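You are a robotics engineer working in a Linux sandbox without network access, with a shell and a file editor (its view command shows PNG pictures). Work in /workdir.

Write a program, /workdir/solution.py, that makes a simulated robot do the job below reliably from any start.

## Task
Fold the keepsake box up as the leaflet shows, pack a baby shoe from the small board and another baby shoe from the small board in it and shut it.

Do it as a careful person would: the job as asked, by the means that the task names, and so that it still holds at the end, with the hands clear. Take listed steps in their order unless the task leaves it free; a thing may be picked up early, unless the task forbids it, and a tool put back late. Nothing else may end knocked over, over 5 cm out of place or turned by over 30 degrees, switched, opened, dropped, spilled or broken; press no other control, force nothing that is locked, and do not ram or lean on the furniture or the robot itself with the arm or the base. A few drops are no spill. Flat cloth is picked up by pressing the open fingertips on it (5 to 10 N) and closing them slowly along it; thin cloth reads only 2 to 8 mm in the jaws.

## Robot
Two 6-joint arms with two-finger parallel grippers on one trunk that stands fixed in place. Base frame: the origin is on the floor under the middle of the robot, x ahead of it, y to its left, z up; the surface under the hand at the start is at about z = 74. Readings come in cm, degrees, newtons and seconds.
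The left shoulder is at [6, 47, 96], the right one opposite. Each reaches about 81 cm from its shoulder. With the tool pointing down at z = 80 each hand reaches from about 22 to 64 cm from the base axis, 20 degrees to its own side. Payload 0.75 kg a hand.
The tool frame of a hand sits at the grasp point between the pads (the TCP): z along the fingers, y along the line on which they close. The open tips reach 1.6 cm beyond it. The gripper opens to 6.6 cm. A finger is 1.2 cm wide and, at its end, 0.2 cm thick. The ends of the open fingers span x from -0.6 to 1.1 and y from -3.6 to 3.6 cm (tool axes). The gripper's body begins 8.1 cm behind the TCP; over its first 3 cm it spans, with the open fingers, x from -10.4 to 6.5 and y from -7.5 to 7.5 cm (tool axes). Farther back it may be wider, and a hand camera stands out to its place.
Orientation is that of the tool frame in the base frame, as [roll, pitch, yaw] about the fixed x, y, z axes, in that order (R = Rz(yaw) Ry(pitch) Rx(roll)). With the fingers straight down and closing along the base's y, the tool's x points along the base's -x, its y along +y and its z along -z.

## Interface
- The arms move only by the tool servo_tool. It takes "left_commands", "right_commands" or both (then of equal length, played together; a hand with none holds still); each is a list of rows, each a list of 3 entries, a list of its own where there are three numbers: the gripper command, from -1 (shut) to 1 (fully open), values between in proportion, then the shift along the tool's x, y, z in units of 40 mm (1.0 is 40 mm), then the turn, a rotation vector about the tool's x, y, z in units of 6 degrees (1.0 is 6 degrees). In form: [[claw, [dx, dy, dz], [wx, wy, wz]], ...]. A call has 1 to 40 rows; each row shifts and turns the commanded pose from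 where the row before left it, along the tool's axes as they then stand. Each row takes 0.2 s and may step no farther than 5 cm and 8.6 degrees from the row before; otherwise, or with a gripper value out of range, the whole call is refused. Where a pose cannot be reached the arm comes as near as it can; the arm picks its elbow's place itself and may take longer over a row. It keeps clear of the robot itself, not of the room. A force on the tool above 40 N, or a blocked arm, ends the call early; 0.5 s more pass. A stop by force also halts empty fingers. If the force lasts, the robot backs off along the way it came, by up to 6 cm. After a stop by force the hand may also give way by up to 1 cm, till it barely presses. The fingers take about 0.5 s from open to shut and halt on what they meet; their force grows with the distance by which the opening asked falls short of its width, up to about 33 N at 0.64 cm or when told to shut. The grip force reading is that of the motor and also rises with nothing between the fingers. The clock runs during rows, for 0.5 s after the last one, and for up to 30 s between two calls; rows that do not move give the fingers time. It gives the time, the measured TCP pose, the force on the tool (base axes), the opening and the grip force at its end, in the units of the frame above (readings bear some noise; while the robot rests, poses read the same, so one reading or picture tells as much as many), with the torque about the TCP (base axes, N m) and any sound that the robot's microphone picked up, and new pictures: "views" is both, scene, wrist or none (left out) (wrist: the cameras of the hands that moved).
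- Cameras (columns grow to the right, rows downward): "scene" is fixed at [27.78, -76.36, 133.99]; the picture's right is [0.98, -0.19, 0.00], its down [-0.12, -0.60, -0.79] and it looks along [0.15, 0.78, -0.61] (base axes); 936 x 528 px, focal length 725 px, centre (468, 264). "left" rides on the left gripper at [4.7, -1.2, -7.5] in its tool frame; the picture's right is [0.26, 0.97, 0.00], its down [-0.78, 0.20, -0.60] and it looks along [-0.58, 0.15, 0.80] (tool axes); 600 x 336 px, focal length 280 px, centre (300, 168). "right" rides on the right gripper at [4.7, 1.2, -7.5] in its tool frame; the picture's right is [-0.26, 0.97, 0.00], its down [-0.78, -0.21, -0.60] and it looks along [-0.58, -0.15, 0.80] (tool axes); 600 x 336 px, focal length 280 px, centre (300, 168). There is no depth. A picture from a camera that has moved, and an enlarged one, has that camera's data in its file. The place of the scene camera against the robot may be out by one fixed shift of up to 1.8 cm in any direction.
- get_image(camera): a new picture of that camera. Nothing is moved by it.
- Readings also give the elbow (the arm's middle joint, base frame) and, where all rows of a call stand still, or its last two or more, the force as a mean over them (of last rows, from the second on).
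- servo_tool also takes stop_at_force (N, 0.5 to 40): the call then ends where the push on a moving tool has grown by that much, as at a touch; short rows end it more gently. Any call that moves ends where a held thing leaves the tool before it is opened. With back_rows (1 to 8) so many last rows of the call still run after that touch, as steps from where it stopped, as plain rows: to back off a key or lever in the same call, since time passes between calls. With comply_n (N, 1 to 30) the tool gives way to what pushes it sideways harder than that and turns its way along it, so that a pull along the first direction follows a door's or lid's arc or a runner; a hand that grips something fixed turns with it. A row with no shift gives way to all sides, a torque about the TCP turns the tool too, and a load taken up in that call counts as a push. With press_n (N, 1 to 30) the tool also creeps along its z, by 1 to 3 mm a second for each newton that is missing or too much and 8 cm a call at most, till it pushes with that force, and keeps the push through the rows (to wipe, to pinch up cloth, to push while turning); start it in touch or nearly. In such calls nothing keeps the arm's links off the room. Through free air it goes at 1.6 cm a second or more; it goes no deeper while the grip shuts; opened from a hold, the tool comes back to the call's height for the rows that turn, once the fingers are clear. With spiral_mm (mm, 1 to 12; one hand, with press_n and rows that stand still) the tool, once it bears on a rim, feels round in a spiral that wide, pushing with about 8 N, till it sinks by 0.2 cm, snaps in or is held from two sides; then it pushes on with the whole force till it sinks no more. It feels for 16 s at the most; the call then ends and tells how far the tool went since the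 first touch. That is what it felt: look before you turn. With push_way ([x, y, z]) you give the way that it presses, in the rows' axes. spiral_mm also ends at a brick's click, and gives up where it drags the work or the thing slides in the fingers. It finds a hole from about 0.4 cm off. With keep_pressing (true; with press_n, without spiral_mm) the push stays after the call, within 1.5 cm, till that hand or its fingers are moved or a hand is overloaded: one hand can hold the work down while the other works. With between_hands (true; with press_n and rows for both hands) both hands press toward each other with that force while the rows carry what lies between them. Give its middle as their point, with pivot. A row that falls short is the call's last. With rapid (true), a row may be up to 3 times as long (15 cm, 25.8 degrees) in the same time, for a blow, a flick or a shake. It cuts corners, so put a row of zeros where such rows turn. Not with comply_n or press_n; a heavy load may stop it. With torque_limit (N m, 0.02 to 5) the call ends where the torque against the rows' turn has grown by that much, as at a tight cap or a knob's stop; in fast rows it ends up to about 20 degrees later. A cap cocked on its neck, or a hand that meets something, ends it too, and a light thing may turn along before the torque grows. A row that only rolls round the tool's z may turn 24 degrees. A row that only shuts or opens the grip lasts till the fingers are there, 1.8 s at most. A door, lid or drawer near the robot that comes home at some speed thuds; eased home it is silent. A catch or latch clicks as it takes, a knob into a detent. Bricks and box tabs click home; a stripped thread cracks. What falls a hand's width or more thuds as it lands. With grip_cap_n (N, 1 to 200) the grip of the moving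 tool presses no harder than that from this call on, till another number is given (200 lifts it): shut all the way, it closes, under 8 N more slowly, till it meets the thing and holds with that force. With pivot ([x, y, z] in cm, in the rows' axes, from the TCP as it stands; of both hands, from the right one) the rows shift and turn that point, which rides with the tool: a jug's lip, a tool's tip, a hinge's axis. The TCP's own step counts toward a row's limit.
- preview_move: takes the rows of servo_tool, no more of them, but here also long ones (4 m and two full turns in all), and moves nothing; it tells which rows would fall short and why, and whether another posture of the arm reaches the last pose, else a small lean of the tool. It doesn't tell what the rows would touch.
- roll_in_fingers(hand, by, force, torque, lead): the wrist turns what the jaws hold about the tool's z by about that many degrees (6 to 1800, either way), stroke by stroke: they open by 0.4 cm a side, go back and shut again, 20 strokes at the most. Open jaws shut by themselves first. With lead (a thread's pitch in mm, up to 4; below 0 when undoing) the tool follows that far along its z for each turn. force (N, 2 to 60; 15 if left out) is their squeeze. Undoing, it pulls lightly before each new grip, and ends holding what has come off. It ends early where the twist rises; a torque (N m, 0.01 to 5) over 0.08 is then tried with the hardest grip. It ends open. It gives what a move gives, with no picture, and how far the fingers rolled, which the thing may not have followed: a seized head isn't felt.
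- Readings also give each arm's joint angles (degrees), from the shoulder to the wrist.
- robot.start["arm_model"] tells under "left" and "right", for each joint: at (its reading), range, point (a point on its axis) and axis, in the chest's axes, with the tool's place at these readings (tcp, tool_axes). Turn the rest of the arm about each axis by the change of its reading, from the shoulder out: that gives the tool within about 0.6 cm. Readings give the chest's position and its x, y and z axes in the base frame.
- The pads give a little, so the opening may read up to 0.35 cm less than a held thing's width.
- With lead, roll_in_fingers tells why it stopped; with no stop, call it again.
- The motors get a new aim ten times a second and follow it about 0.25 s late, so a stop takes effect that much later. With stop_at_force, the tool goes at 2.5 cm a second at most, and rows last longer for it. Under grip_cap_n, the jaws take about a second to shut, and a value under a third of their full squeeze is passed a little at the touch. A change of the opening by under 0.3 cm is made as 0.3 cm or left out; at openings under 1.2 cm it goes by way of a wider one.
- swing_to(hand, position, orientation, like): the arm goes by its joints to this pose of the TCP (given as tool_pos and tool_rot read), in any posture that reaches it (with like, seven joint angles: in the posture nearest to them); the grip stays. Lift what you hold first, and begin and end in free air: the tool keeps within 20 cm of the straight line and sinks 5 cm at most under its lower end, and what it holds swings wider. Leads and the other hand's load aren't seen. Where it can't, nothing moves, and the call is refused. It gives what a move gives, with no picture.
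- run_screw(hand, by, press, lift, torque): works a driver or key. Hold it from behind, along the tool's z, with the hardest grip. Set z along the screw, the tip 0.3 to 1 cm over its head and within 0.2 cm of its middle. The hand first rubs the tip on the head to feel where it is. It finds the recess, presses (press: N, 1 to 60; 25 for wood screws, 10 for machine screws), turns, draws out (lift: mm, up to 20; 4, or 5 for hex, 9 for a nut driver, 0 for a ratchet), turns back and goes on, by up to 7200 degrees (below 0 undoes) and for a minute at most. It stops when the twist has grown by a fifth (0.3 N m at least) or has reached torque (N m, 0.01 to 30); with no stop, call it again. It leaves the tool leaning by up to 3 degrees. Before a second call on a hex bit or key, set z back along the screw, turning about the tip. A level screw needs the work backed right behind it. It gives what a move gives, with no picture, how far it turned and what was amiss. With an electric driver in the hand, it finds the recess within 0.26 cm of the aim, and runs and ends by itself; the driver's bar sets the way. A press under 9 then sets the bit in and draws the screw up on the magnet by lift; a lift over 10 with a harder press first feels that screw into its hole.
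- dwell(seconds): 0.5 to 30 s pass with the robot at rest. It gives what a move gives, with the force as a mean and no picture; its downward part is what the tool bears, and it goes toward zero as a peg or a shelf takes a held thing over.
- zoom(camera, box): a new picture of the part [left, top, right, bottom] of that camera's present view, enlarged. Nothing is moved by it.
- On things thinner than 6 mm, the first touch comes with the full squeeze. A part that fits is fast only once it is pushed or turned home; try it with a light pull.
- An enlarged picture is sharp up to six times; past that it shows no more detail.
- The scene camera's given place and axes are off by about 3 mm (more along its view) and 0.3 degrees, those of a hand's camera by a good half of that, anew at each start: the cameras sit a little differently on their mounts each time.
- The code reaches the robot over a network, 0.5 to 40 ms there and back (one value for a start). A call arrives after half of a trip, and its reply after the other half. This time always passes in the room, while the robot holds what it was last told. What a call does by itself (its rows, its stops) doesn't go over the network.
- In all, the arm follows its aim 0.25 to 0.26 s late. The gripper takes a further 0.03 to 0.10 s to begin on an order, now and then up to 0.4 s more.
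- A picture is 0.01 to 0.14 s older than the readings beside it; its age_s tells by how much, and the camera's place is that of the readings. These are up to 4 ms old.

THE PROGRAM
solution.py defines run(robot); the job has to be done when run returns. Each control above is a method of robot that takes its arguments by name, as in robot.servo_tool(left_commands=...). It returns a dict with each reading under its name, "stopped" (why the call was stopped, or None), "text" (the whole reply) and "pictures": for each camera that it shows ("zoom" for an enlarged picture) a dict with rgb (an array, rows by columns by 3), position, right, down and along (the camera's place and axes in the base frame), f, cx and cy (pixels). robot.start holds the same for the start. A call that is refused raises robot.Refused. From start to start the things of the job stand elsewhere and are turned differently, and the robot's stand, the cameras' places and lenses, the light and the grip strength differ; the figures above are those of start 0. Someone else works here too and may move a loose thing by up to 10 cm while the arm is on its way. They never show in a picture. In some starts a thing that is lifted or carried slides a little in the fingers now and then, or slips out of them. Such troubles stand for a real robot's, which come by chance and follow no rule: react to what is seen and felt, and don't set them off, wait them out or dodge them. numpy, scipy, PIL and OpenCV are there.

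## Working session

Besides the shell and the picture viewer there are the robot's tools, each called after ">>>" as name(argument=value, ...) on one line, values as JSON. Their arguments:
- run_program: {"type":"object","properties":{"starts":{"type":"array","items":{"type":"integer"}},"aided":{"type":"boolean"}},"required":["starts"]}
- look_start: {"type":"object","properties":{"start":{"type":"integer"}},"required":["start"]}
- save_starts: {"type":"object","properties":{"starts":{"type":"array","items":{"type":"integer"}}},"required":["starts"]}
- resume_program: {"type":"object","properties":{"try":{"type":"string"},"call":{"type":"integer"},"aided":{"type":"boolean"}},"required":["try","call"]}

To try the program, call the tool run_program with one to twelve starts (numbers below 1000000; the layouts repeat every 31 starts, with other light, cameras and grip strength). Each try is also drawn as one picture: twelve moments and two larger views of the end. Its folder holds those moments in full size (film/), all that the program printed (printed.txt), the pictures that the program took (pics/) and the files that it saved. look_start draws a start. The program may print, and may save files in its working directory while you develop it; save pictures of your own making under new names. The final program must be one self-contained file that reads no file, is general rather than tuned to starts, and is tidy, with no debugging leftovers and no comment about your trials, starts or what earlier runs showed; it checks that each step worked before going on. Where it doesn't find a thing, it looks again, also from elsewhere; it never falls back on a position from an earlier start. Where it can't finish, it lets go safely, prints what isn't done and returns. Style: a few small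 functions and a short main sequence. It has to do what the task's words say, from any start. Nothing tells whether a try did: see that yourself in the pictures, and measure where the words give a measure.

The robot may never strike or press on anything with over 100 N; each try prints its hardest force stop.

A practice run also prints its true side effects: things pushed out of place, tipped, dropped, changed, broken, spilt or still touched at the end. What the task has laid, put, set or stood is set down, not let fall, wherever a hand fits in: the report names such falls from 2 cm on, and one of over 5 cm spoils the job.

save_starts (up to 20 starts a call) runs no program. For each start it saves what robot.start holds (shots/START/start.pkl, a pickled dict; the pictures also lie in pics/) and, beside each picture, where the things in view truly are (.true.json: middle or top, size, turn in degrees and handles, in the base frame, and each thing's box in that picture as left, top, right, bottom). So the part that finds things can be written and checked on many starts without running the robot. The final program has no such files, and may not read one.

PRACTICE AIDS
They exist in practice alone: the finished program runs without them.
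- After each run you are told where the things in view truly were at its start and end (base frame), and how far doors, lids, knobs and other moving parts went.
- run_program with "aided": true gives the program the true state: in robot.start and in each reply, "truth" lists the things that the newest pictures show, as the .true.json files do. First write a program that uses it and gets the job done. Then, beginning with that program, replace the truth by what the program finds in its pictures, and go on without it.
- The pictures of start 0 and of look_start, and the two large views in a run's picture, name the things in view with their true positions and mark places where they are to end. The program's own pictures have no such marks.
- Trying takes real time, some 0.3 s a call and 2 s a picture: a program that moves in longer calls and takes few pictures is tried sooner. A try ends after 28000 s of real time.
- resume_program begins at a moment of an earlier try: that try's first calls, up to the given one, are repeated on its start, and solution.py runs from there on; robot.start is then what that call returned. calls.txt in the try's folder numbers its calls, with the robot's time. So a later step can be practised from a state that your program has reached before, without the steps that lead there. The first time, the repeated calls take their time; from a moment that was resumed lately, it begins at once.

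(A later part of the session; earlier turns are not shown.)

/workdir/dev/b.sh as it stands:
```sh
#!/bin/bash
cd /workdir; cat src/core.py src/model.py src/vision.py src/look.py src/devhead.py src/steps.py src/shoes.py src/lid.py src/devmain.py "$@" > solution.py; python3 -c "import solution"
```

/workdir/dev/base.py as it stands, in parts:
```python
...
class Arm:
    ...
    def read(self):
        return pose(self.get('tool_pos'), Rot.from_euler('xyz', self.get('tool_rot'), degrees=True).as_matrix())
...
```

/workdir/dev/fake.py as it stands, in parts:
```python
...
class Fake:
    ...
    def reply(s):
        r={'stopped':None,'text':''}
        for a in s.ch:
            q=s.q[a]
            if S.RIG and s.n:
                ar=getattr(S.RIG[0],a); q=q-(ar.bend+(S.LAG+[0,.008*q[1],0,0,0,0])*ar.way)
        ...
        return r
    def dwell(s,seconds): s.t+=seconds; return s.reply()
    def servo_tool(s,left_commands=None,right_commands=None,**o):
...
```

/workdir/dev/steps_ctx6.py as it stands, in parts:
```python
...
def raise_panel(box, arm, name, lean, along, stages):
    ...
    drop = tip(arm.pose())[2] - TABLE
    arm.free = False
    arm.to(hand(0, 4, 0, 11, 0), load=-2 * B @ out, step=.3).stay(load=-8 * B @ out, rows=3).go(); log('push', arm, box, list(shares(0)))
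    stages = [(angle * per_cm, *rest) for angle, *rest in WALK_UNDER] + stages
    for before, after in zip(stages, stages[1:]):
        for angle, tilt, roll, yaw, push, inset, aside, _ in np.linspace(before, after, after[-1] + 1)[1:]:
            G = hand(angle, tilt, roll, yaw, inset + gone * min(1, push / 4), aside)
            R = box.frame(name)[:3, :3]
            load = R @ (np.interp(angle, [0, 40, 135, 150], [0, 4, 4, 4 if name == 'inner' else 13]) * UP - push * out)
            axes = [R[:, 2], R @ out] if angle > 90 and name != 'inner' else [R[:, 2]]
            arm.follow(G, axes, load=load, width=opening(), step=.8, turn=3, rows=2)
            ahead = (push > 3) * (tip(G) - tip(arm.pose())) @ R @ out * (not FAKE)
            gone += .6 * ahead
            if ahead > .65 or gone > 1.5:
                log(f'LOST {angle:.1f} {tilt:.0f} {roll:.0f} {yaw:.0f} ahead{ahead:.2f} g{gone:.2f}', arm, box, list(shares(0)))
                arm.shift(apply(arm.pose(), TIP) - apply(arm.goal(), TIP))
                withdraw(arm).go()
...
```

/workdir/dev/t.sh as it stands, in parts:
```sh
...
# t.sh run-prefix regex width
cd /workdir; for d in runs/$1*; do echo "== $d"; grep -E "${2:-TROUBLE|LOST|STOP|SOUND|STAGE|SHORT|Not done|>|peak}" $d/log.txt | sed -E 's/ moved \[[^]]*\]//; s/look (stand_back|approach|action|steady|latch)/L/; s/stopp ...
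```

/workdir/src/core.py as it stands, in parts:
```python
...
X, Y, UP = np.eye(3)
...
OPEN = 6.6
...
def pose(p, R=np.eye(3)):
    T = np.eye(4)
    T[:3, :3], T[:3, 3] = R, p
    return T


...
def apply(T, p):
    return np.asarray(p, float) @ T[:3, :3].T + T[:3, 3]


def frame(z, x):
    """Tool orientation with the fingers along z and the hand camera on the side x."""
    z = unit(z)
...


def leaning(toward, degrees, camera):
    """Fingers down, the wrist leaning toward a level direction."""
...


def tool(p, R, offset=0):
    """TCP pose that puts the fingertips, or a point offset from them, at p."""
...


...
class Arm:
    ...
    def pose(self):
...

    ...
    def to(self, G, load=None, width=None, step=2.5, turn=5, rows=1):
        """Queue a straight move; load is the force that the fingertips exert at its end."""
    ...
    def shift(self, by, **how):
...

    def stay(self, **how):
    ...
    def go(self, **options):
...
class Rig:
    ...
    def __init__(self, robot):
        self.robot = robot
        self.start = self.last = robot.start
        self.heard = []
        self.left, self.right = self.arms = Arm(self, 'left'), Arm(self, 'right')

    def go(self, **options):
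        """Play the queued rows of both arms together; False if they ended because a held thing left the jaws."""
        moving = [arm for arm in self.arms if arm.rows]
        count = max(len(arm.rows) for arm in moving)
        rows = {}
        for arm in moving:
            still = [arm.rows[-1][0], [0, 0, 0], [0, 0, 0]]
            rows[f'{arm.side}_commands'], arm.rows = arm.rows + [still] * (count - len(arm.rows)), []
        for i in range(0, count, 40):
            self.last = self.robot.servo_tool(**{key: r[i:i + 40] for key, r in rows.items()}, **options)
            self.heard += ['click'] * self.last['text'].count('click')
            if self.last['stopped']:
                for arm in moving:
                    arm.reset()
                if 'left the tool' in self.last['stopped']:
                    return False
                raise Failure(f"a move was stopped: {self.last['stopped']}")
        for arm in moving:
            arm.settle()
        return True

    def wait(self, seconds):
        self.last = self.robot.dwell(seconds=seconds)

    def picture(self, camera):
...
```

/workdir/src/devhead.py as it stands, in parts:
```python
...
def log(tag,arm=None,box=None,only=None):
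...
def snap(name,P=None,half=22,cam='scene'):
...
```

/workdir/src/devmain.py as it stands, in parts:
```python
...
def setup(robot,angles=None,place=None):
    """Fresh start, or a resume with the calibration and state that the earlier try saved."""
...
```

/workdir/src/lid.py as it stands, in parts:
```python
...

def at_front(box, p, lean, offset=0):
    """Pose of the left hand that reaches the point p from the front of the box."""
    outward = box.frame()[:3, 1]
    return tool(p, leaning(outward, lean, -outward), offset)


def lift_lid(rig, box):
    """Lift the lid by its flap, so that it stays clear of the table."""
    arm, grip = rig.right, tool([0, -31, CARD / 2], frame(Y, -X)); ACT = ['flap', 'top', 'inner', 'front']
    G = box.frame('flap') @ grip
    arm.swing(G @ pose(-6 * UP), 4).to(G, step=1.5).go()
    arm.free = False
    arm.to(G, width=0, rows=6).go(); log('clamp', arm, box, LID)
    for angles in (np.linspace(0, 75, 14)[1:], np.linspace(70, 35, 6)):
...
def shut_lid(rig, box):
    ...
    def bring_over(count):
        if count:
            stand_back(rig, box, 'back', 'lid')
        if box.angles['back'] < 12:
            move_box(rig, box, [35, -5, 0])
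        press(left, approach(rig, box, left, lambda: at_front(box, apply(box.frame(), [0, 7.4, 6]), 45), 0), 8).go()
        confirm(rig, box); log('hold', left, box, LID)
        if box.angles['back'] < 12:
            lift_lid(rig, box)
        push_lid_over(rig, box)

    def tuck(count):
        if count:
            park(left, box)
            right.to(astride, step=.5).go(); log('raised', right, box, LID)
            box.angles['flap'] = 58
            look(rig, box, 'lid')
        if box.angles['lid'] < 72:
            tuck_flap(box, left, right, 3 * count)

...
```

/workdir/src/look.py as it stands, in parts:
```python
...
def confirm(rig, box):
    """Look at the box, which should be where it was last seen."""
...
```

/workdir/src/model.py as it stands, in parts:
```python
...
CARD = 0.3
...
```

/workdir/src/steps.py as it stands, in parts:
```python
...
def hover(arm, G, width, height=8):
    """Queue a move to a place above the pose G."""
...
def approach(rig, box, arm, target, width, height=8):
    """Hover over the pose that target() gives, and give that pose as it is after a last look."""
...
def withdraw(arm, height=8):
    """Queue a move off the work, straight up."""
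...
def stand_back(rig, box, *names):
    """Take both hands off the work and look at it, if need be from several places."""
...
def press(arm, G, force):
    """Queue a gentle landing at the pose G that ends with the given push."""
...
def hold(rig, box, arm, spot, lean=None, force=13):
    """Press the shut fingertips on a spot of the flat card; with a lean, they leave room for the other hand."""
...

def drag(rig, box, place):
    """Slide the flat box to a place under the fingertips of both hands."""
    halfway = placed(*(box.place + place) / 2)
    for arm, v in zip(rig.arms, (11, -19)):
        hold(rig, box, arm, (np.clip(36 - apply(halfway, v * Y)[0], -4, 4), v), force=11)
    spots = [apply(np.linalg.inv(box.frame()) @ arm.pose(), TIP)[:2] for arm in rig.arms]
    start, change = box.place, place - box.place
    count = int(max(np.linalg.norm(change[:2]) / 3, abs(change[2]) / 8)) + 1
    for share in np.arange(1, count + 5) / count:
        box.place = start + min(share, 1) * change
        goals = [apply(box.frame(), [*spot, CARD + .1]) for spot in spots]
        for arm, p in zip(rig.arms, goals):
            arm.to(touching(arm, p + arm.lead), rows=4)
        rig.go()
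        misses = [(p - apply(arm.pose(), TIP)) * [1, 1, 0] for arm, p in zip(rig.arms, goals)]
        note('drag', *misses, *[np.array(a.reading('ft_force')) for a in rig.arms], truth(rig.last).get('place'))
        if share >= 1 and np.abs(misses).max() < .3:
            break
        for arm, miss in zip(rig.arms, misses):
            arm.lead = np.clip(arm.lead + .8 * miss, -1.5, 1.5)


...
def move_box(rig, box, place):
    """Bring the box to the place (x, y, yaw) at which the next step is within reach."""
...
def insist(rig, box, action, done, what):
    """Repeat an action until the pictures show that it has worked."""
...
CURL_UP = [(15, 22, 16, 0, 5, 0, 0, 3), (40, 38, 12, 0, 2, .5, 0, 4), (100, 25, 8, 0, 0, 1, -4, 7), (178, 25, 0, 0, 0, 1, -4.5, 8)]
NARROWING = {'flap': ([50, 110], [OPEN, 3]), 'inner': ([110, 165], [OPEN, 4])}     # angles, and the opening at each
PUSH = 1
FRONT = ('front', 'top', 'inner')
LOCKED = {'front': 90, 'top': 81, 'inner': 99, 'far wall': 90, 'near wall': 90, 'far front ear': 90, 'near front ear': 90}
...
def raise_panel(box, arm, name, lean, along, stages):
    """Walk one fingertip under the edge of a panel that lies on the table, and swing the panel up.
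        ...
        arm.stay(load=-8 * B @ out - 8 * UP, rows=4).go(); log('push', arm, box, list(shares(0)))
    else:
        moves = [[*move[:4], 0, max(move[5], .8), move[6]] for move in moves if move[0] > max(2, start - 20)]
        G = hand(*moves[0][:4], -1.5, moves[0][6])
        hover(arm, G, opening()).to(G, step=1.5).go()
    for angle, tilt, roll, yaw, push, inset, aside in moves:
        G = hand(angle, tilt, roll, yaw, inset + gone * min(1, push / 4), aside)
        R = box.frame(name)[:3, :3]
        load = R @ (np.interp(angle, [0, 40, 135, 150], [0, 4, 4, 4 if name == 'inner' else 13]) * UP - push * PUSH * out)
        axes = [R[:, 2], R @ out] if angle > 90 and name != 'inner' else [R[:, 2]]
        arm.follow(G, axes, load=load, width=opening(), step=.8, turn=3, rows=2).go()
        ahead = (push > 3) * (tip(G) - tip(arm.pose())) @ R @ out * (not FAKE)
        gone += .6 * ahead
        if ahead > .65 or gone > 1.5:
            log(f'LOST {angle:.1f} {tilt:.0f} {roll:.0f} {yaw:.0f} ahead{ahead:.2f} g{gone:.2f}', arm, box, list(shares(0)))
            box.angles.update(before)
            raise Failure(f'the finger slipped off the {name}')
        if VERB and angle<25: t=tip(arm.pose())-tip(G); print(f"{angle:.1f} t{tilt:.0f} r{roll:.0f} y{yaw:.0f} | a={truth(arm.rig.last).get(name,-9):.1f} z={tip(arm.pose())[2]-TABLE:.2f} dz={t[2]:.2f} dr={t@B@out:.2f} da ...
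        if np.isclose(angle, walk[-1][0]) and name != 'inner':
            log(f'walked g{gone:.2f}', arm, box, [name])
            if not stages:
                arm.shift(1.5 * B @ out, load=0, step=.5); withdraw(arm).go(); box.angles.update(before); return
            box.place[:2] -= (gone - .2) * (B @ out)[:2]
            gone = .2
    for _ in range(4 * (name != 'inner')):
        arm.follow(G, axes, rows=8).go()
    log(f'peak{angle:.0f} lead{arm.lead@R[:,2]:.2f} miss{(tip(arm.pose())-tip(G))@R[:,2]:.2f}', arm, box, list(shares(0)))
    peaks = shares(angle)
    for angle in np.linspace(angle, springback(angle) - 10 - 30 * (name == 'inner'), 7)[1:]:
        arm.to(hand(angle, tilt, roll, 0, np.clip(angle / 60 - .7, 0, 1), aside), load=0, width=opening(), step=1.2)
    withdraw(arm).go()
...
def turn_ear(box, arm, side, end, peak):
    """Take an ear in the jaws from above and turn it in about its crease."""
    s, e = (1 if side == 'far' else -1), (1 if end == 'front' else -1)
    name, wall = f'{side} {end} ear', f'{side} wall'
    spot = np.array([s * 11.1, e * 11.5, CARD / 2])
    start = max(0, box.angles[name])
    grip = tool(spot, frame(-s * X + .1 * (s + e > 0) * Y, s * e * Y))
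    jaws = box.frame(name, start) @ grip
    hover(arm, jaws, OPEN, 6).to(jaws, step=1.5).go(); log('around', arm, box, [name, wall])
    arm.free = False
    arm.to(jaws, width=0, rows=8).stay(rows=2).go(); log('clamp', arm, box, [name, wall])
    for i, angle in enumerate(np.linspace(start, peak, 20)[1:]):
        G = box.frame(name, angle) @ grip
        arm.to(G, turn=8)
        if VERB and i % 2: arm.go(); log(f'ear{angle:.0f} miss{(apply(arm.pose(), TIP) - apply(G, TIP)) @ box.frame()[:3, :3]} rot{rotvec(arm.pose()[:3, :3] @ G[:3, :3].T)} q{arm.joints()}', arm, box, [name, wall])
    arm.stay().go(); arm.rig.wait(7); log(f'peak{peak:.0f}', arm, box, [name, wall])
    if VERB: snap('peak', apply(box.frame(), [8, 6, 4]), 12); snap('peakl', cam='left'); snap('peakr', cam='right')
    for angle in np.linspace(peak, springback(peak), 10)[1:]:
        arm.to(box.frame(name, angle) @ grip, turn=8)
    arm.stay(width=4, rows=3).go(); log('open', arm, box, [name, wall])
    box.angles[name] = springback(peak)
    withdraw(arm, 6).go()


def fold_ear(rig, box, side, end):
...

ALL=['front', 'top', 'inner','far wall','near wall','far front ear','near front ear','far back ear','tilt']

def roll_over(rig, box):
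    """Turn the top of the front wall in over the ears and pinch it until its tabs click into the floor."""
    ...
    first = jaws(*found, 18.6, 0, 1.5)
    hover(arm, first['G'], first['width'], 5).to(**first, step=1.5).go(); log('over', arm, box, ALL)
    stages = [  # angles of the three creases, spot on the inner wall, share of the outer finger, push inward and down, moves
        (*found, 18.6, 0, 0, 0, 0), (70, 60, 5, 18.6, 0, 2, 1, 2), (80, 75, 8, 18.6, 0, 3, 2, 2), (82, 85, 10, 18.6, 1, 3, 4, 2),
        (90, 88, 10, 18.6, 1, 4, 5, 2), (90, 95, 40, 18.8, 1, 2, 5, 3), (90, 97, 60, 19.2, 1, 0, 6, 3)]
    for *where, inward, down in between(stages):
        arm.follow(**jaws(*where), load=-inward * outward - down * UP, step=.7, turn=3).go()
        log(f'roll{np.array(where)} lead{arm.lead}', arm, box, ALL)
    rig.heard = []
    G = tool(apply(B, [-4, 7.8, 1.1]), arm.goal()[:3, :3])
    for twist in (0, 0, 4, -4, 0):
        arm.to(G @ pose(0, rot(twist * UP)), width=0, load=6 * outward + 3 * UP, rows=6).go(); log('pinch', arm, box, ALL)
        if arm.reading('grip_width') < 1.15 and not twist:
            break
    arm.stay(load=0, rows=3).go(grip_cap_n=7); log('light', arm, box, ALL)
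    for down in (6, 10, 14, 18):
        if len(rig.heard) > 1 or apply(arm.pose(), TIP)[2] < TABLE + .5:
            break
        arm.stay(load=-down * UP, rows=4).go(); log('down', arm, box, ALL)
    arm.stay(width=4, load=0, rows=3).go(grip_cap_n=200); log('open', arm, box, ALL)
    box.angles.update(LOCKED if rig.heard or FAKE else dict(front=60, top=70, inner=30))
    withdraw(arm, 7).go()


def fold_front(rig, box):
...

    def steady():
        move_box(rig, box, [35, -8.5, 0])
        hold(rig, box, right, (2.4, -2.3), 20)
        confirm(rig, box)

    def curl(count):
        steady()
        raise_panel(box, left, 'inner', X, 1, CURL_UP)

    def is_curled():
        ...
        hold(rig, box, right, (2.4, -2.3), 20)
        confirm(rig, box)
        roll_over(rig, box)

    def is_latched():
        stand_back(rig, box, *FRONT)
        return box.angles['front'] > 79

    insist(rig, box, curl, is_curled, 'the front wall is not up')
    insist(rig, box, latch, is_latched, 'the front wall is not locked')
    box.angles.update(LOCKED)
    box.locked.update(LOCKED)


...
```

```bash
cd /workdir; for s in 1 2 22; do echo == $s; grep -E "pinch|light|down \[-4|down \[-3|SOUND|roll\[90|look latch|look steady|#3[0-9][0-9] open|#4[0-9][0-9] open|front:" runs/068_start$s/log.txt | sed -E 's/ moved \[[^]]*\]//' | cut -c1-200 | head -30; done
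```

```text
== 1
#303 look steady [136] [35.3 -8.8  0.2] err [ 0.6 -0.2  0.2]
#353 look stand_back [151, 190] [35.3 -9.2 -0.1] err [ 0.6 -0.3 -0.1] front:46>48(50) top:44>42(39)
#360 look latch [106] [35.4 -9.5  0. ] err [ 0.7 -0.7  0. ] !far back ear:92(79)
#369 roll[90.  88.  10.  18.6  1. ] lead[ 0.8 -0.2  0.7] [-4.   6.2  4.4] F[-3.6  8.9  4.6] w5.48 inner=11 nfe=90 top=89 front=90 fw=89 nw=89 ffe=92 [34.8, -8.8, 0.0]
#370 roll[90.  90.3 20.  18.7  1. ] lead[ 0.8 -0.4  0.6] [-3.9  6.2  4. ] F[-5.7 13.1  9.8] w5.36 nfe=90 inner=13 top=92 front=90 fw=90 nw=89 ffe=92 [34.8, -8.9, 0.0]
#371 roll[90.  92.7 30.  18.7  1. ] lead[ 0.6 -0.6  0.4] [-3.7  6.4  3.4] F[-5.6 14.2 12.3] w5.04 nfe=90 inner=19 top=96 front=90 fw=90 nw=90 ffe=91 [34.8, -8.9, 0.0]
#372 roll[90.  95.  40.  18.8  1. ] lead[0. 0. 0.] [-3.4  6.6  2.4] F[-1.1  1.3  4.5] w4.15 nfe=90 inner=35 top=98 front=90 fw=90 nw=90 ffe=90 [34.9, -9.1, 0.0]
#373 roll[90.  95.7 46.7 18.9  1. ] lead[0. 0. 0.] [-4.   6.6  1.3] F[-1.  -0.7  1. ] w3.98 nfe=90 inner=47 front=90 top=97 fw=90 nw=90 ffe=90 [34.9, -9.2, 1.0]
#374 roll[90.  96.3 53.3 19.1  1. ] lead[0. 0. 0.] [-4.1  6.8  1. ] F[-0.4 -1.4  1.5] w3.36 nfe=90 inner=54 front=90 top=98 fw=90 nw=90 ffe=90 [34.9, -9.3, 1.0]
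#375 roll[90.  97.  60.  19.2  1. ] lead[ 0.1 -0.1  0.3] [-4.1  7.1  0.7] F[-1.5  3.1  4.4] w3.0 nfe=90 inner=60 front=90 top=98 fw=90 nw=90 ffe=90 [34.9, -9.3, 1.0]
#376 pinch [-3.3  8.6  1. ] F[ 2.5 -3.9 -1. ] w0.86 nfe=90 front=90 inner=109 top=71 fw=90 nw=90 ffe=90 [35.6, -8.8, 0.0]
#377 light [-3.7  8.3  1. ] F[-1.3  5.9  0.9] w0.85 tilt=1 nfe=90 front=90 inner=109 top=71 fw=90 nw=90 ffe=90 [35.4, -9.0, 1.0]
#378 down [-3.9  8.   0.9] F[ 1.6 -0.8  8.6] w0.85 nfe=90 front=90 inner=108 top=72 fw=90 nw=90 ffe=90 [35.1, -9.3, 1.0]
#379 down [-3.9  8.   0.9] F[ 0.3 -1.5 13. ] w0.85 nfe=90 front=90 inner=107 top=73 fw=90 nw=90 ffe=90 [35.0, -9.3, 1.0]
#380 down [-3.9  8.1  0.8] F[ 0.8  0.  14.9] w0.85 nfe=90 front=90 inner=106 top=74 fw=90 nw=90 ffe=90 [35.0, -9.3, 0.0]
#381 down [-3.9  8.1  0.8] F[ 1.9 -1.2 18.5] w0.86 nfe=90 front=90 inner=102 top=79 fw=90 nw=90 ffe=90 [35.0, -9.3, 0.0]
#382 open [-4.   7.9  1. ] F[ 0.6  0.1 -2.1] w3.96 nfe=90 inner=100 front=90 top=80 fw=90 nw=90 ffe=90 [35.0, -9.3, 0.0]
#388 look stand_back [157, 202] [35.6 -9.5  0.6] err [ 0.6 -0.2  0.6] front:60>89(90) top:70>49(80) inner:30>61(100) !far back ear:92(78)
SOUND 697 heard: click, click
== 2
#305 open [ 4.8 -7.7  3.5] F[ 2.   1.7 -1.2] w3.99 fbe=89 fw=83 [33.6, -14.8, 0.0]
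#329 look steady [179] [35.3 -8.8  0.1] err [ 0.1 -0.5  0.1]
#379 look stand_back [169, 195] [35.2 -9.2  0.1] err [-0.  -0.7 -0.9] front:46>47(50) top:44>45(39)
#383 look approach [146, 23] [35.3 -9.8 -0. ] err [ 0.1 -1.3 -1. ] !front:44(50) !top:47(39)
#386 look latch [145] [35.4 -9.5  0.3] err [ 0.2 -1.1 -0.7] !top:46(39) !far back ear:92(79)
#395 roll[90.  88.  10.  18.6  1. ] lead[ 0.3 -0.5  0.8] [-4.   6.3  4.3] F[-3.8 10.3  5.4] w5.38 nfe=90 inner=11 top=91 front=90 fw=89 nw=89 [35.3, -8.4, 1.0]
#396 roll[90.  90.3 20.  18.7  1. ] lead[ 0.2 -0.8  0.8] [-3.9  6.3  4. ] F[-6.2 15.5  9.8] w5.25 nfe=90 inner=15 top=94 front=90 fw=90 nw=90 [35.3, -8.4, 1.0]
#397 roll[90.  92.7 30.  18.7  1. ] lead[-0.  -1.   0.7] [-3.6  6.4  3.2] F[-6.4 14.9 11.1] w4.98 nfe=90 inner=23 top=97 front=90 fw=90 nw=90 [35.3, -8.5, 1.0]
#398 roll[90.  95.  40.  18.8  1. ] lead[0. 0. 0.] [-3.3  6.7  2.3] F[ 1.2 -1.7  1.9] w4.39 nfe=90 inner=38 front=90 top=97 fw=90 nw=90 [35.4, -8.6, 1.0]
#399 roll[90.  95.7 46.7 18.9  1. ] lead[-0.4 -0.2 -0.1] [-3.4  6.8  2.1] F[ 3.7 -2.6  3.7] w3.93 nfe=90 inner=42 front=90 top=98 fw=90 nw=90 [35.5, -8.7, 1.0]
#400 roll[90.  96.3 53.3 19.1  1. ] lead[-0.2 -0.4  0.2] [-4.2  7.   1. ] F[0.1 2.8 4.4] w3.5 nfe=90 inner=54 front=90 top=98 fw=90 nw=90 [35.4, -8.8, 2.0]
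#401 roll[90.  97.  60.  19.2  1. ] lead[-0.1 -0.5  0.5] [-4.2  7.1  0.8] F[-2.1  5.3  4.8] w2.94 nfe=90 inner=60 front=90 top=98 fw=90 nw=90 [35.4, -8.8, 2.0]
#402 pinch [-3.6  8.4  1. ] F[ 2.3 -6.  -1.7] w0.82 nfe=90 front=90 inner=110 top=70 fw=90 nw=90 [36.1, -8.5, 1.0]
#403 light [-3.8  8.   1. ] F[-1.5  4.5  1.2] w0.82 nfe=90 front=90 inner=110 top=71 fw=90 nw=90 [35.8, -8.9, 1.0]
#404 down [-3.9  7.9  1. ] F[ 1.3 -1.  12. ] w0.82 nfe=90 front=90 inner=109 top=71 fw=90 nw=90 [35.7, -9.1, 1.0]
#405 down [-3.9  7.9  1. ] F[ 0.1  0.4 13.7] w0.82 nfe=90 front=90 inner=109 top=71 fw=90 nw=90 [35.7, -9.1, 1.0]
#406 down [-3.9  7.9  1. ] F[ 0.   0.3 18.1] w0.82 nfe=90 front=90 inner=108 top=72 fw=90 nw=90 [35.7, -9.1, 1.0]
#407 down [-3.9  7.9  1. ] F[ 2.2 -2.8 19.2] w0.82 nfe=90 front=90 inner=107 top=73 fw=90 nw=90 [35.7, -9.1, 1.0]
#408 open [-4.   7.9  1. ] F[-0.5 -1.  -1.9] w3.99 nfe=90 front=90 inner=103 top=76 fw=90 nw=90 [35.7, -9.1, 1.0]
#414 look stand_back [204, 252] [35.5 -9.7  0.5] err [-0.2 -0.6 -0.5] front:60>88(90) top:70>61(77) inner:30>51(102) !far back ear:92(79)
SOUND 754 heard: click, click
== 22
#304 open [ 4.8 -7.7  3.6] F[ 1.2  2.  -1.5] w3.98 fbe=89 fw=82 [33.0, -15.6, -2.0]
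#327 look steady [197] [35.2 -8.8 -0.2] err [-0.1  0.1  0.8]
#377 look stand_back [192, 198] [35.2 -9.1 -0.1] err [-0.1  0.  -0.1] front:46>48(51) top:44>44(40)
#384 look latch [189] [35.3 -9.1  0. ] err [-0.1 -0.1  0. ] !far back ear:92(84)
#393 roll[90.  88.  10.  18.6  1. ] lead[ 0.1 -0.1  0.6] [-4.1  6.   4.4] F[-0.9  6.4  3.6] w5.44 nfe=90 inner=10 top=90 front=90 fw=89 nw=89 ffe=91 [35.4, -9.0, 0.0]
#394 roll[90.  90.3 20.  18.7  1. ] lead[ 0.2 -0.2  0.6] [-4.1  6.   3.9] F[-2.8  8.4  5.4] w5.2 nfe=90 inner=14 top=96 front=90 fw=90 nw=90 ffe=91 [35.4, -9.0, 0.0]
#395 roll[90.  92.7 30.  18.7  1. ] lead[ 0.1 -0.3  0.5] [-3.9  6.2  3.2] F[-3.2  5.9  7.2] w4.88 nfe=90 inner=22 top=98 front=90 fw=90 nw=90 ffe=90 [35.4, -9.0, 0.0]
#396 roll[90.  95.  40.  18.8  1. ] lead[-0.1 -0.4  0.5] [-3.7  6.5  2.3] F[-1.6  7.5  6.1] w4.28 nfe=90 inner=36 front=90 top=98 fw=90 nw=90 ffe=90 [35.4, -9.0, 0.0]
#397 roll[90.  95.7 46.7 18.9  1. ] lead[0. 0. 0.] [-3.7  6.7  1.9] F[-0.7  0.3  1. ] w3.76 nfe=90 inner=45 front=90 top=98 fw=90 nw=90 ffe=90 [35.4, -9.1, 0.0]
#398 roll[90.  96.3 53.3 19.1  1. ] lead[-0.1 -0.1  0.4] [-3.9  6.9  1. ] F[ 0.7 -0.8  3.5] w3.4 nfe=90 inner=54 front=90 top=98 fw=90 nw=90 ffe=90 [35.4, -9.1, 0.0]
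#399 roll[90.  97.  60.  19.2  1. ] lead[-0.  -0.3  0.6] [-4.1  7.1  0.8] F[0.  1.5 2.6] w3.08 nfe=90 inner=61 front=89 top=97 fw=90 nw=90 ffe=90 [35.4, -9.1, 0.0]
#400 pinch [-3.3  8.6  0.9] F[ 1.2 -4.1 -1. ] w0.86 nfe=90 front=90 inner=109 top=71 fw=90 nw=90 ffe=90 [36.2, -8.6, 0.0]
#401 light [-3.7  8.1  0.9] F[-1.3  5.4 -0.5] w0.86 nfe=90 front=90 inner=109 top=71 fw=90 nw=90 ffe=90 [35.8, -9.1, 0.0]
#402 down [-3.7  8.1  0.8] F[ 1.6 -0.4  9.7] w0.86 nfe=90 front=90 inner=105 top=75 fw=90 nw=90 ffe=90 [35.8, -9.1, 0.0]
#403 down [-3.7  8.1  0.8] F[ 2.1  0.2 11.8] w0.86 nfe=90 front=90 inner=102 top=78 fw=90 nw=90 ffe=90 [35.8, -9.1, 0.0]
SOUND 404 heard: click, click
#404 down [-3.7  8.   0.8] F[ 1.8 -0.9 15.2] w0.86 nfe=90 front=90 inner=100 top=80 fw=90 nw=90 ffe=90 [35.8, -9.1, 0.0]
#405 open [-3.9  7.8  1.1] F[ 1.  -1.4 -1.5] w4.02 nfe=90 front=90 inner=98 top=81 fw=90 nw=90 ffe=90 [35.8, -9.6, 1.0]
#411 look stand_back [198, 207] [35.7 -9.4  0.8] err [-0.1  0.2 -0.2] front:90>89(90) top:81>80(81) inner:99>98(98) !far back ear:92(82)
```

```bash
cd /workdir; python3 - <<'EOF'
s=open('/workdir/src/steps.py').read()
s=s.replace("""    spot = np.array([s * 11.1, e * 11.5, CARD / 2])
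    start = max(0, box.angles[name])
    grip = tool(spot, frame(-s * X + .1 * (s + e > 0) * Y, s * e * Y))
    jaws = box.frame(name, start) @ grip
    hover(arm, jaws, OPEN, 6).to(jaws, step=1.5).go(); log('around', arm, box, [name, wall])
    arm.free = False
    arm.to(jaws, width=0, rows=8).stay(rows=2).go(); log('clamp', arm, box, [name, wall])
""","""    start = max(0, box.angles[name])
    grip = tool([s * 11.3, e * 12.1, CARD / 2], frame(-s * X, s * e * Y))
    astride = box.frame(name, start) @ pose(-.9 * UP) @ grip
    hover(arm, astride, OPEN, 6).to(astride, step=1.5).go(); log('around', arm, box, [name, wall])
    arm.free = False
    arm.to(box.frame(name, start) @ grip, width=0, rows=8).stay(rows=2).go(); log('clamp', arm, box, [name, wall])
""")
s=s.replace("""    if VERB: snap('peak', apply(box.frame(), [8, 6, 4]), 12); snap('peakl', cam='left'); snap('peakr', cam='right')
""","")
s=s.replace("'far back ear','tilt']","'far back ear','near back ear','tilt']")
s=s.replace("""    rig.heard = []
    G = tool(""","""    G = tool(""")
s=s.replace("""    def steady():
        move_box(rig, box, [35, -8.5, 0])
        hold(rig, box, right, (2.4, -2.3), 20)
        confirm(rig, box)

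    def curl(count):
        steady()
        raise_panel(box, left, 'inner', X, 1, CURL_UP)
""","""    def steady():
        hold(rig, box, right, *FRONT_HOLD); log('hold', right, box, ALL)
        confirm(rig, box); log('hold', right, box, ALL)

    def curl(count):
        move_box(rig, box, [35, -8.5, 0])
        steady()
        raise_panel(box, left, 'inner', X, 1, CURL_UP); log('hold', right, box, ALL)
""")
s=s.replace("""        hold(rig, box, right, (2.4, -2.3), 20)
        confirm(rig, box)
        roll_over(rig, box)
""","""        steady()
        roll_over(rig, box); log('hold', right, box, ALL)
""")
s=s.replace("""    insist(rig, box, curl, is_curled, 'the front wall is not up')
    insist(rig, box, latch, is_latched, 'the front wall is not locked')
    box.angles.update(LOCKED)
    box.locked.update(LOCKED)
""","""    def seat(count):
        hold_wall(rig, box, 30, 12 + 3 * count); log('seat', left, box, ALL)

    def has_clicked():
        stand_back(rig, box)
        return rig.clicks or FAKE

    rig.clicks = 0
    insist(rig, box, curl, is_curled, 'the front wall is not up')
    insist(rig, box, latch, is_latched, 'the front wall is not rolled over')
    box.angles.update(LOCKED)
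    box.locked.update(LOCKED)
    if rig.clicks < 2:
        insist(rig, box, seat, has_clicked, 'the tabs of the front wall have not clicked')
""")
s=s.replace("len(rig.heard) > 1","rig.clicks > 1").replace("LOCKED if rig.heard or FAKE","LOCKED if rig.clicks or FAKE")
s=s.replace("PUSH = 1\n","FRONT_HOLD = (2.4, -2.3), 20\n").replace("push * PUSH * out","push * out")
s=s.replace("""            if not stages:
                arm.shift(1.5 * B @ out, load=0, step=.5); withdraw(arm).go(); box.angles.update(before); return
""","")
s=s.replace('''def drag(rig, box, place):''','''def at_front(box, p, lean, offset=0):
    """Pose of the left hand that reaches the point p from the front of the box."""
    outward = box.frame()[:3, 1]
    return tool(p, leaning(outward, lean, -outward), offset)


def hold_wall(rig, box, lean, force):
    """Press the left hand's fingertips on top of the doubled front wall."""
    G = approach(rig, box, rig.left, lambda: at_front(box, apply(box.frame(), [0, 7.4, 6]), lean), 0)
    press(rig.left, G, force).go()


def drag(rig, box, place):''')
open('/workdir/src/steps.py','w').write(s)
s=open('/workdir/src/lid.py').read()
s=s.replace('''def at_front(box, p, lean, offset=0):
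    """Pose of the left hand that reaches the point p from the front of the box."""
    outward = box.frame()[:3, 1]
    return tool(p, leaning(outward, lean, -outward), offset)


''','')
s=s.replace("""        press(left, approach(rig, box, left, lambda: at_front(box, apply(box.frame(), [0, 7.4, 6]), 45), 0), 8).go()
""","""        hold_wall(rig, box, 45, 8)
""")
s=s.replace("""        if count:
            stand_back(rig, box, 'back', 'lid')
""","""        stand_back(rig, box, *['back', 'lid'] * (count > 0))
""")
s=s.replace("        if box.angles['lid'] < 72:\n","        if 45 < box.angles['lid'] < 72:\n")
open('/workdir/src/lid.py','w').write(s)
s=open('/workdir/src/core.py').read()
s=s.replace("        self.heard = []\n","        self.clicks = 0\n")
s=s.replace("""            self.last = self.robot.servo_tool(**{key: r[i:i + 40] for key, r in rows.items()}, **options)
            self.heard += ['click'] * self.last['text'].count('click')
""","""            self.heed(self.robot.servo_tool(**{key: r[i:i + 40] for key, r in rows.items()}, **options))
""")
s=s.replace("""    def wait(self, seconds):
        self.last = self.robot.dwell(seconds=seconds)
""","""    def heed(self, reply):
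        self.last = reply
        self.clicks += reply['text'].count('click')

    def wait(self, seconds):
        self.heed(self.robot.dwell(seconds=seconds))
""")
open('/workdir/src/core.py','w').write(s)
EOF
grep -n heard src/*.py dev/*.py | grep -v "^dev/e\|steps_ctx\|src/x" | cut -c1-150
cat > src/e2.py <<'EOF'
def run(robot):
    global VERB
    rig, box = setup(robot)
    left, right = rig.arms
    VERB = 1
    fold_ear(rig, box, 'far', 'front')
    VERB = 0
    fold_ear(rig, box, 'far', 'back')
    fold_front(rig, box)
    log('end', None, box, ALL)
EOF
dev/b.sh src/main.py; cat dev/fake.py | head -60; python3 dev/fake.py 9 2>&1 | grep -vE "^#[0-9]+ (roll|tuck|carried|drag)" | tail -30 | cut -c1-160
```

```text
src/devhead.py:35:                if any(w in l.lower() for w in ('click','sound','heard','thud','microph')): print('SOUND',s.n,l[:200])
import sys,pickle,numpy as np,importlib,io,contextlib
sys.path.insert(0,'/workdir'); sys.path.insert(0,'/workdir/dev')
import solution as S
S.FAKE=1; S.ACTIVE=[]
from scipy.spatial import cKDTree
import itertools
def hullpts(a,b,n=6):
    out=[]
    for s in np.linspace(0,1,n):
        x0,x1,y0,y1,z=np.array(a)*(1-s)+np.array(b)*s
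        for x in np.linspace(x0,x1,max(2,int(abs(x1-x0)/1.)+1)):
            for y in np.linspace(y0,y1,max(2,int(abs(y1-y0)/1.)+1)): out.append((x,y,z))
    return np.array(out)
def hand(w,side):
    s=1 if side=='right' else -1; P={}
    for f in (1,-1):
        P[f'finger{f}']=np.vstack([hullpts((-.2,.8,f*w/2,f*(w/2+.25),1.6),(-2.4,2.8,f*(w/2+.5),f*(w/2+2.9),-4.1),8),hullpts((-2.4,2.8,f*(w/2+.5),f*(w/2+2.9),-4.1),(-2.4,2.8,f*(w/2+.5),f*(w/2+2.9),-8.1),4)])
    P['rail']=hullpts((-2.6,2.6,-7.5,7.5,-8.1),(-2.6,2.6,-7.5,7.5,-10.6),3)
    P['body']=hullpts((-3,3,-3,3,-10.6),(-3,3,-3,3,-23),10)
    P['cam']=hullpts((3.4,6.5,s*1.2-1.3,s*1.2+1.3,-7.2),(3.4,6.5,s*1.2-1.3,s*1.2+1.3,-10.2),3)
    P['mount']=hullpts((-10.8,-2,-2.5,2.5,-8.3),(-10.8,-2,-2.5,2.5,-14),5)
    return np.vstack(list(P.values())),np.concatenate([[k]*len(v) for k,v in P.items()])
SG=np.array(list(itertools.product((1,-1),repeat=6))).T
def phantom(ch,q):
    T,J=ch.jacobian(q); J=J.copy(); J[:3]/=100
    return np.linalg.norm((np.linalg.inv(J.T)[:3]*(S.LAG+[0,.008*q[1],0,0,0,0])/S.GIVE)@SG,axis=0).max()
class Fake:
    fake=1
    class Refused(Exception): pass
    def __init__(s,n,state=None):
        s.start=pickle.load(open(f'/workdir/shots/{n}/start.pkl','rb')); s.ch={a:S.Chain(s.start,a) for a in('left','right')}
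        s.q={a:np.array(s.start[a+'_joint angles'])[S.JOINTS] for a in s.ch}; s.w={a:6.6 for a in s.ch}; s.T={a:s.ch[a].forward(s.q[a]) for a in s.ch}; s.n=0; s.t=0; s.trace=[]
        s.start=dict(s.start,**s.reply())
    def reply(s):
        r={'stopped':None,'text':''}
        for a in s.ch:
            q=s.q[a]
            if S.RIG and s.n:
                ar=getattr(S.RIG[0],a); q=q-(ar.bend+(S.LAG+[0,.008*q[1],0,0,0,0])*ar.way)
            r[a+'_tool_pos']=s.ch[a].forward(q)[:3,3]; r[a+'_joint angles']=np.insert(q,2,0); r[a+'_grip_width']=max(s.w[a],.3); r[a+'_ft_force']=np.zeros(3); r[a+'_grasp_force']=20
        return r
    def dwell(s,seconds): s.t+=seconds; return s.reply()
    def servo_tool(s,left_commands=None,right_commands=None,**o):
        f=sys._getframe(); S.ACTIVE[:]=[]
        while f:
            if f.f_code.co_name in('raise_panel','turn_ear'): S.ACTIVE+=[f.f_locals['name']]+['front','top']*(f.f_locals['name']=='inner')
            if f.f_code.co_name=='roll_over': S.ACTIVE+=['front','top','inner','near front ear']
            S.ACTIVE+=list(f.f_locals.get('ACT',[])); f=f.f_back
        s.n+=1; C={'left':left_commands,'right':right_commands}; W={}
        def warn(k,v,txt):
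            if k not in W or v<W[k][0]: W[k]=(v,txt)
        n=len(left_commands or right_commands); s.t+=.2*n+.5
        for i in range(n):
            pts={}
            for a in s.ch:
                if C[a]:
                    c,d,r=C[a][i]; assert np.linalg.norm(d)*4<5 and np.linalg.norm(r)*6<8.6,(s.n,d,r)
                    s.T[a]=s.T[a]@S.pose(np.array(d)*4,S.rot(np.array(r)*6)); s.w[a]=(c+1)*3.3
                    s.q[a],m=s.ch[a].inverse(s.T[a],s.q[a]); q=s.q[a]
                    if m>.1: warn(a+'miss',-m,f'{a} miss {m:.1f}')
!! 400 stand_back:719<fold_lid_edge:1074 left mount 0.3 from far back ear; left mount 0.3 from near back ear
Traceback (most recent call last):
  File "/workdir/dev/fake.py", line 103, in <module>
    try: S.run(f)
         ~~~~~^^^
  File "/workdir/solution.py", line 1400, in run
    pack_shoe(rig, box, slot, SLOTS[:count])
    ~~~~~~~~~^^^^^^^^^^^^^^^^^^^^^^^^^^^^^^^
  File "/workdir/solution.py", line 1202, in pack_shoe
    insist(rig, box, action, done, 'a shoe is not packed')
    ~~~~~~^^^^^^^^^^^^^^^^^^^^^^^^^^^^^^^^^^^^^^^^^^^^^^^^
  File "/workdir/solution.py", line 809, in insist
    action(count)
    ~~~~~~^^^^^^^
  File "/workdir/solution.py", line 1193, in action
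    put_shoe(rig, box, *find_shoe(rig, box, filled, stray), slot)
                        ~~~~~~~~~^^^^^^^^^^^^^^^^^^^^^^^^^
  File "/workdir/solution.py", line 1140, in find_shoe
    shoes = shoes or overlook(rig, box, tool([x, y, TABLE], frame(-UP, side)), side, 20, filled)
                     ~~~~~~~~^^^^^^^^^^^^^^^^^^^^^^^^^^^^^^^^^^^^^^^^^^^^^^^^^^^^^^^^^^^^^^^^^^^
  File "/workdir/solution.py", line 1129, in overlook
    view = View(rig.picture('left'), rig.left)
                ~~~~~~~~~~~^^^^^^^^
  File "/workdir/solution.py", line 264, in picture
    return self.robot.get_image(camera=camera)['pictures'][camera]
           ~~~~~~~~~~~~~~~~~~~~^^^^^^^^^^^^^^^
  File "/workdir/solution.py", line 674, in f
    s.n+=1; o=getattr(s.r,k)(**a); s.known.update(truth(o)); s.shoes=[(*t['centre'],(t['yaw']+180)%180-90,t['tilt']) for t in o.get('truth') or [] if t['name']=
              ~~~~~~~^^^^^^^
AttributeError: 'Fake' object has no attribute 'get_image'
```

```bash
cd /workdir; python3 dev/fake.py 9 2>&1 | grep -E "^!!|TROUBLE" | cut -c1-200; dev/b.sh src/e2.py
```

```text
!! 125 turn_ear:950<fold_ear:974 right finger1 0.0 from near wall
!! 126 turn_ear:953<fold_ear:974 right finger1 0.4 from near wall
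!! 134 turn_ear:950<fold_ear:974 left finger-1 0.0 from near wall
!! 135 turn_ear:953<fold_ear:974 left finger-1 0.3 from near wall
!! 146 turn_ear:943<fold_ear:974 right phantom 38 q[ 50.  51.  50.  -1.  79. 140.] at [42. -4. 84.]; hands 1.5 L.cam R.rail row34/35
!! 147 turn_ear:945<fold_ear:974 right phantom 35 q[ 50.  54.  55.  -1.  70. 141.] at [42. -4. 80.]; hands 1.0 L.cam R.rail row7/10
!! 148 turn_ear:950<fold_ear:974 hands 0.6 L.cam R.cam row11/39; right finger-1 0.0 from far wall
!! 149 turn_ear:953<fold_ear:974 hands 1.0 L.cam R.rail row7/12
!! 150 turn_ear:955<fold_ear:974 hands 1.5 L.cam R.rail row0/6
!! 157 turn_ear:950<fold_ear:974 right finger1 0.0 from far wall
!! 168 hold:745<steady:1022<curl:1027<fold_front:1050 right finger1 0.5 from far back ear
!! 214 stand_back:719<is_curled:1031<fold_front:1050 right finger1 0.5 from far back ear
!! 217 hold:745<steady:1022<latch:1035<fold_front:1051 right finger1 0.5 from far back ear
!! 232 roll_over:1001<latch:1036<fold_front:1051 left finger-1 0.5 from near wall
!! 233 roll_over:1005<latch:1036<fold_front:1051 left finger-1 0.0 from near wall
!! 234 roll_over:1008<latch:1036<fold_front:1051 left finger-1 0.4 from near wall
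!! 235 roll_over:1012<latch:1036<fold_front:1051 left finger-1 0.5 from near wall
!! 236 roll_over:1012<latch:1036<fold_front:1051 left finger-1 0.5 from near wall
!! 237 roll_over:1012<latch:1036<fold_front:1051 left finger-1 0.5 from near wall
!! 238 roll_over:1012<latch:1036<fold_front:1051 left finger-1 0.5 from near wall
!! 239 roll_over:1013<latch:1036<fold_front:1051 left finger-1 0.0 from near wall
!! 241 stand_back:719<is_latched:1039<fold_front:1051 right finger1 0.5 from far back ear
!! 244 hold_wall:757<seat:1043<fold_front:1055 left finger-1 0.1 from front; left finger1 0.0 from top; left finger1 0.3 from inner
!! 245 stand_back:719<has_clicked:1046<fold_front:1055 left finger1 0.0 from front; left finger1 0.0 from top; left finger1 0.2 from inner
!! 253 hold:745<fold_lid_edge:1074 left mount 0.5 from near back ear
!! 299 stand_back:719<fold_lid_edge:1074 left mount 0.5 from far back ear; left mount 0.1 from near back ear
!! 307 hold:745<fold_lid_edge:1074 left phantom 34 q[ 59.  60.  59.  11.  30. 161.] at [ 38. -10.  75.]; left mount 0.5 from far back ear; left mount 0.5 from near back ear
!! 353 stand_back:719<fold_lid_edge:1074 left mount 0.2 from far back ear; left mount 0.3 from near back ear
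!! 361 hold:745<fold_lid_edge:1074 left mount 0.5 from near back ear
!! 400 stand_back:719<fold_lid_edge:1074 left mount 0.3 from far back ear; left mount 0.3 from near back ear
```

>>> resume_program(try="068_start9", call=239, aided=true)

```text
start 9: the program ran to its end; ended at 727 s after 169 calls; force stops 0; side effects: none; picture: runs/073_start9/film.png
truly, at the start (base frame, cm): keepsake box middle [48.5, -1.2, 74.1], turned -177.0 degrees; baby shoe middle [60.1, 29.0, 76.2], turned -77.0 degrees; keepsake box inside top [48.5, -1.3, 74.3], turned -177.0 degrees; baby shoe middle [46.3, 26.6, 76.2], turned -82.0 degrees; keepsake box inner wall middle [47.5, 15.9, 74.1], turned to -0.0 degrees (shut 90.0, open 0.0); keepsake box right side middle [37.6, -1.8, 74.1], turned to -0.0 degrees (shut 90.0, open 0.0); keepsake box right front ear middle [37.0, 8.9, 74.1], turned to -0.0 degrees (shut 90.0, open 0.0); keepsake box wall top middle [47.7, 12.8, 74.1], turned to -0.0 degrees (shut 90.0, open 0.0); small board middle [53.2, 27.8, 74.2], turned -80.0 degrees; keepsake box front wall middle [47.8, 9.7, 74.1], turned to -0.0 degrees (shut 90.0, open 0.0); keepsake box right back ear middle [38.2, -12.5, 74.1], turned to 0.0 degrees (shut 90.0, open 0.0); keepsake box back wall middle [49.1, -12.1, 74.1], turned to -0.0 degrees (shut 90.0, open 0.0); keepsake box left front ear middle [58.7, 10.2, 74.1], turned to -0.0 degrees (shut 90.0, open 0.0); keepsake box right lid wing middle [39.9, -23.4, 74.1], turned to 0.0 degrees (shut 90.0, open 0.0); keepsake box lid middle [49.7, -22.5, 74.1], turned to 0.0 degrees (shut 90.0, open 0.0); keepsake box left side middle [59.4, -0.5, 74.1], turned to -0.0 degrees (shut 90.0, open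 0.0)
truly, at the end (base frame, cm): keepsake box middle [35.5, -8.5, 74.2], turned -179.0 degrees; baby shoe middle [60.1, 29.0, 76.2], turned -77.0 degrees; keepsake box inside top [35.5, -8.6, 74.3], turned -179.0 degrees; baby shoe middle [46.3, 26.6, 76.2], turned -82.0 degrees; keepsake box lid flap middle [36.1, -39.7, 74.2], turned to 0.2 degrees (shut 90.0, open 0.0); keepsake box wall top middle [35.3, -0.6, 79.7], turned to 80.9 degrees (shut 90.0, open 0.0); keepsake box lid middle [35.9, -29.8, 74.1], turned to 0.1 degrees (shut 90.0, open 0.0); keepsake box right lid wing middle [26.1, -30.3, 74.2], turned to 0.1 degrees (shut 90.0, open 0.0); keepsake box right front ear middle [30.1, -0.7, 76.9], turned to 89.6 degrees (shut 90.0, open 0.0); keepsake box front wall middle [35.3, -0.3, 76.9], turned to 89.6 degrees (shut 90.0, open 0.0); keepsake box inner wall middle [35.3, -1.0, 77.0], turned to 98.3 degrees (shut 90.0, open 0.0); keepsake box left lid wing middle [45.7, -29.9, 74.2], turned to 0.2 degrees (shut 90.0, open 0.0); keepsake box back wall middle [35.7, -19.4, 74.2], turned to -0.1 degrees (shut 90.0, open 0.0); keepsake box right back ear middle [30.4, -16.4, 76.9], turned to 90.6 degrees (shut 90.0, open 0.0); keepsake box right side middle [27.3, -8.6, 76.9], turned to 90.0 degrees (shut 90.0, open 0.0); keepsake box left back ear middle [40.8, -16.3, 76.9], turned to 87.5 degrees (shut 90.0, open 0.0)
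truly, parts that move: keepsake box inner wall turns from 90 (shut) to 0 (open) degrees: -0 at the start, -0 to 110.5 on the way, 98.3 at the end; keepsake box right side turns from 90 (shut) to 0 (open) degrees: -0 at the start, -0 to 90.6 on the way, 90 at the end; keepsake box right front ear turns from 90 (shut) to 0 (open) degrees: -0 at the start, -0 to 91 on the way, 89.6 at the end; keepsake box wall top turns from 90 (shut) to 0 (open) degrees: -0 at the start, -0 to 98.2 on the way, 80.9 at the end; keepsake box front wall turns from 90 (shut) to 0 (open) degrees: -0 at the start, -3.1 to 90.5 on the way, 89.6 at the end; keepsake box right back ear turns from 90 (shut) to 0 (open) degrees: 0 at the start, 0 to 91.2 on the way, 90.6 at the end; keepsake box back wall turns from 90 (shut) to 0 (open) degrees: -0 at the start, -0.9 to 0.5 on the way, -0.1 at the end; keepsake box left front ear turns from 90 (shut) to 0 (open) degrees: -0 at the start, -30.8 to 148.8 on the way, 89.6 at the end
```

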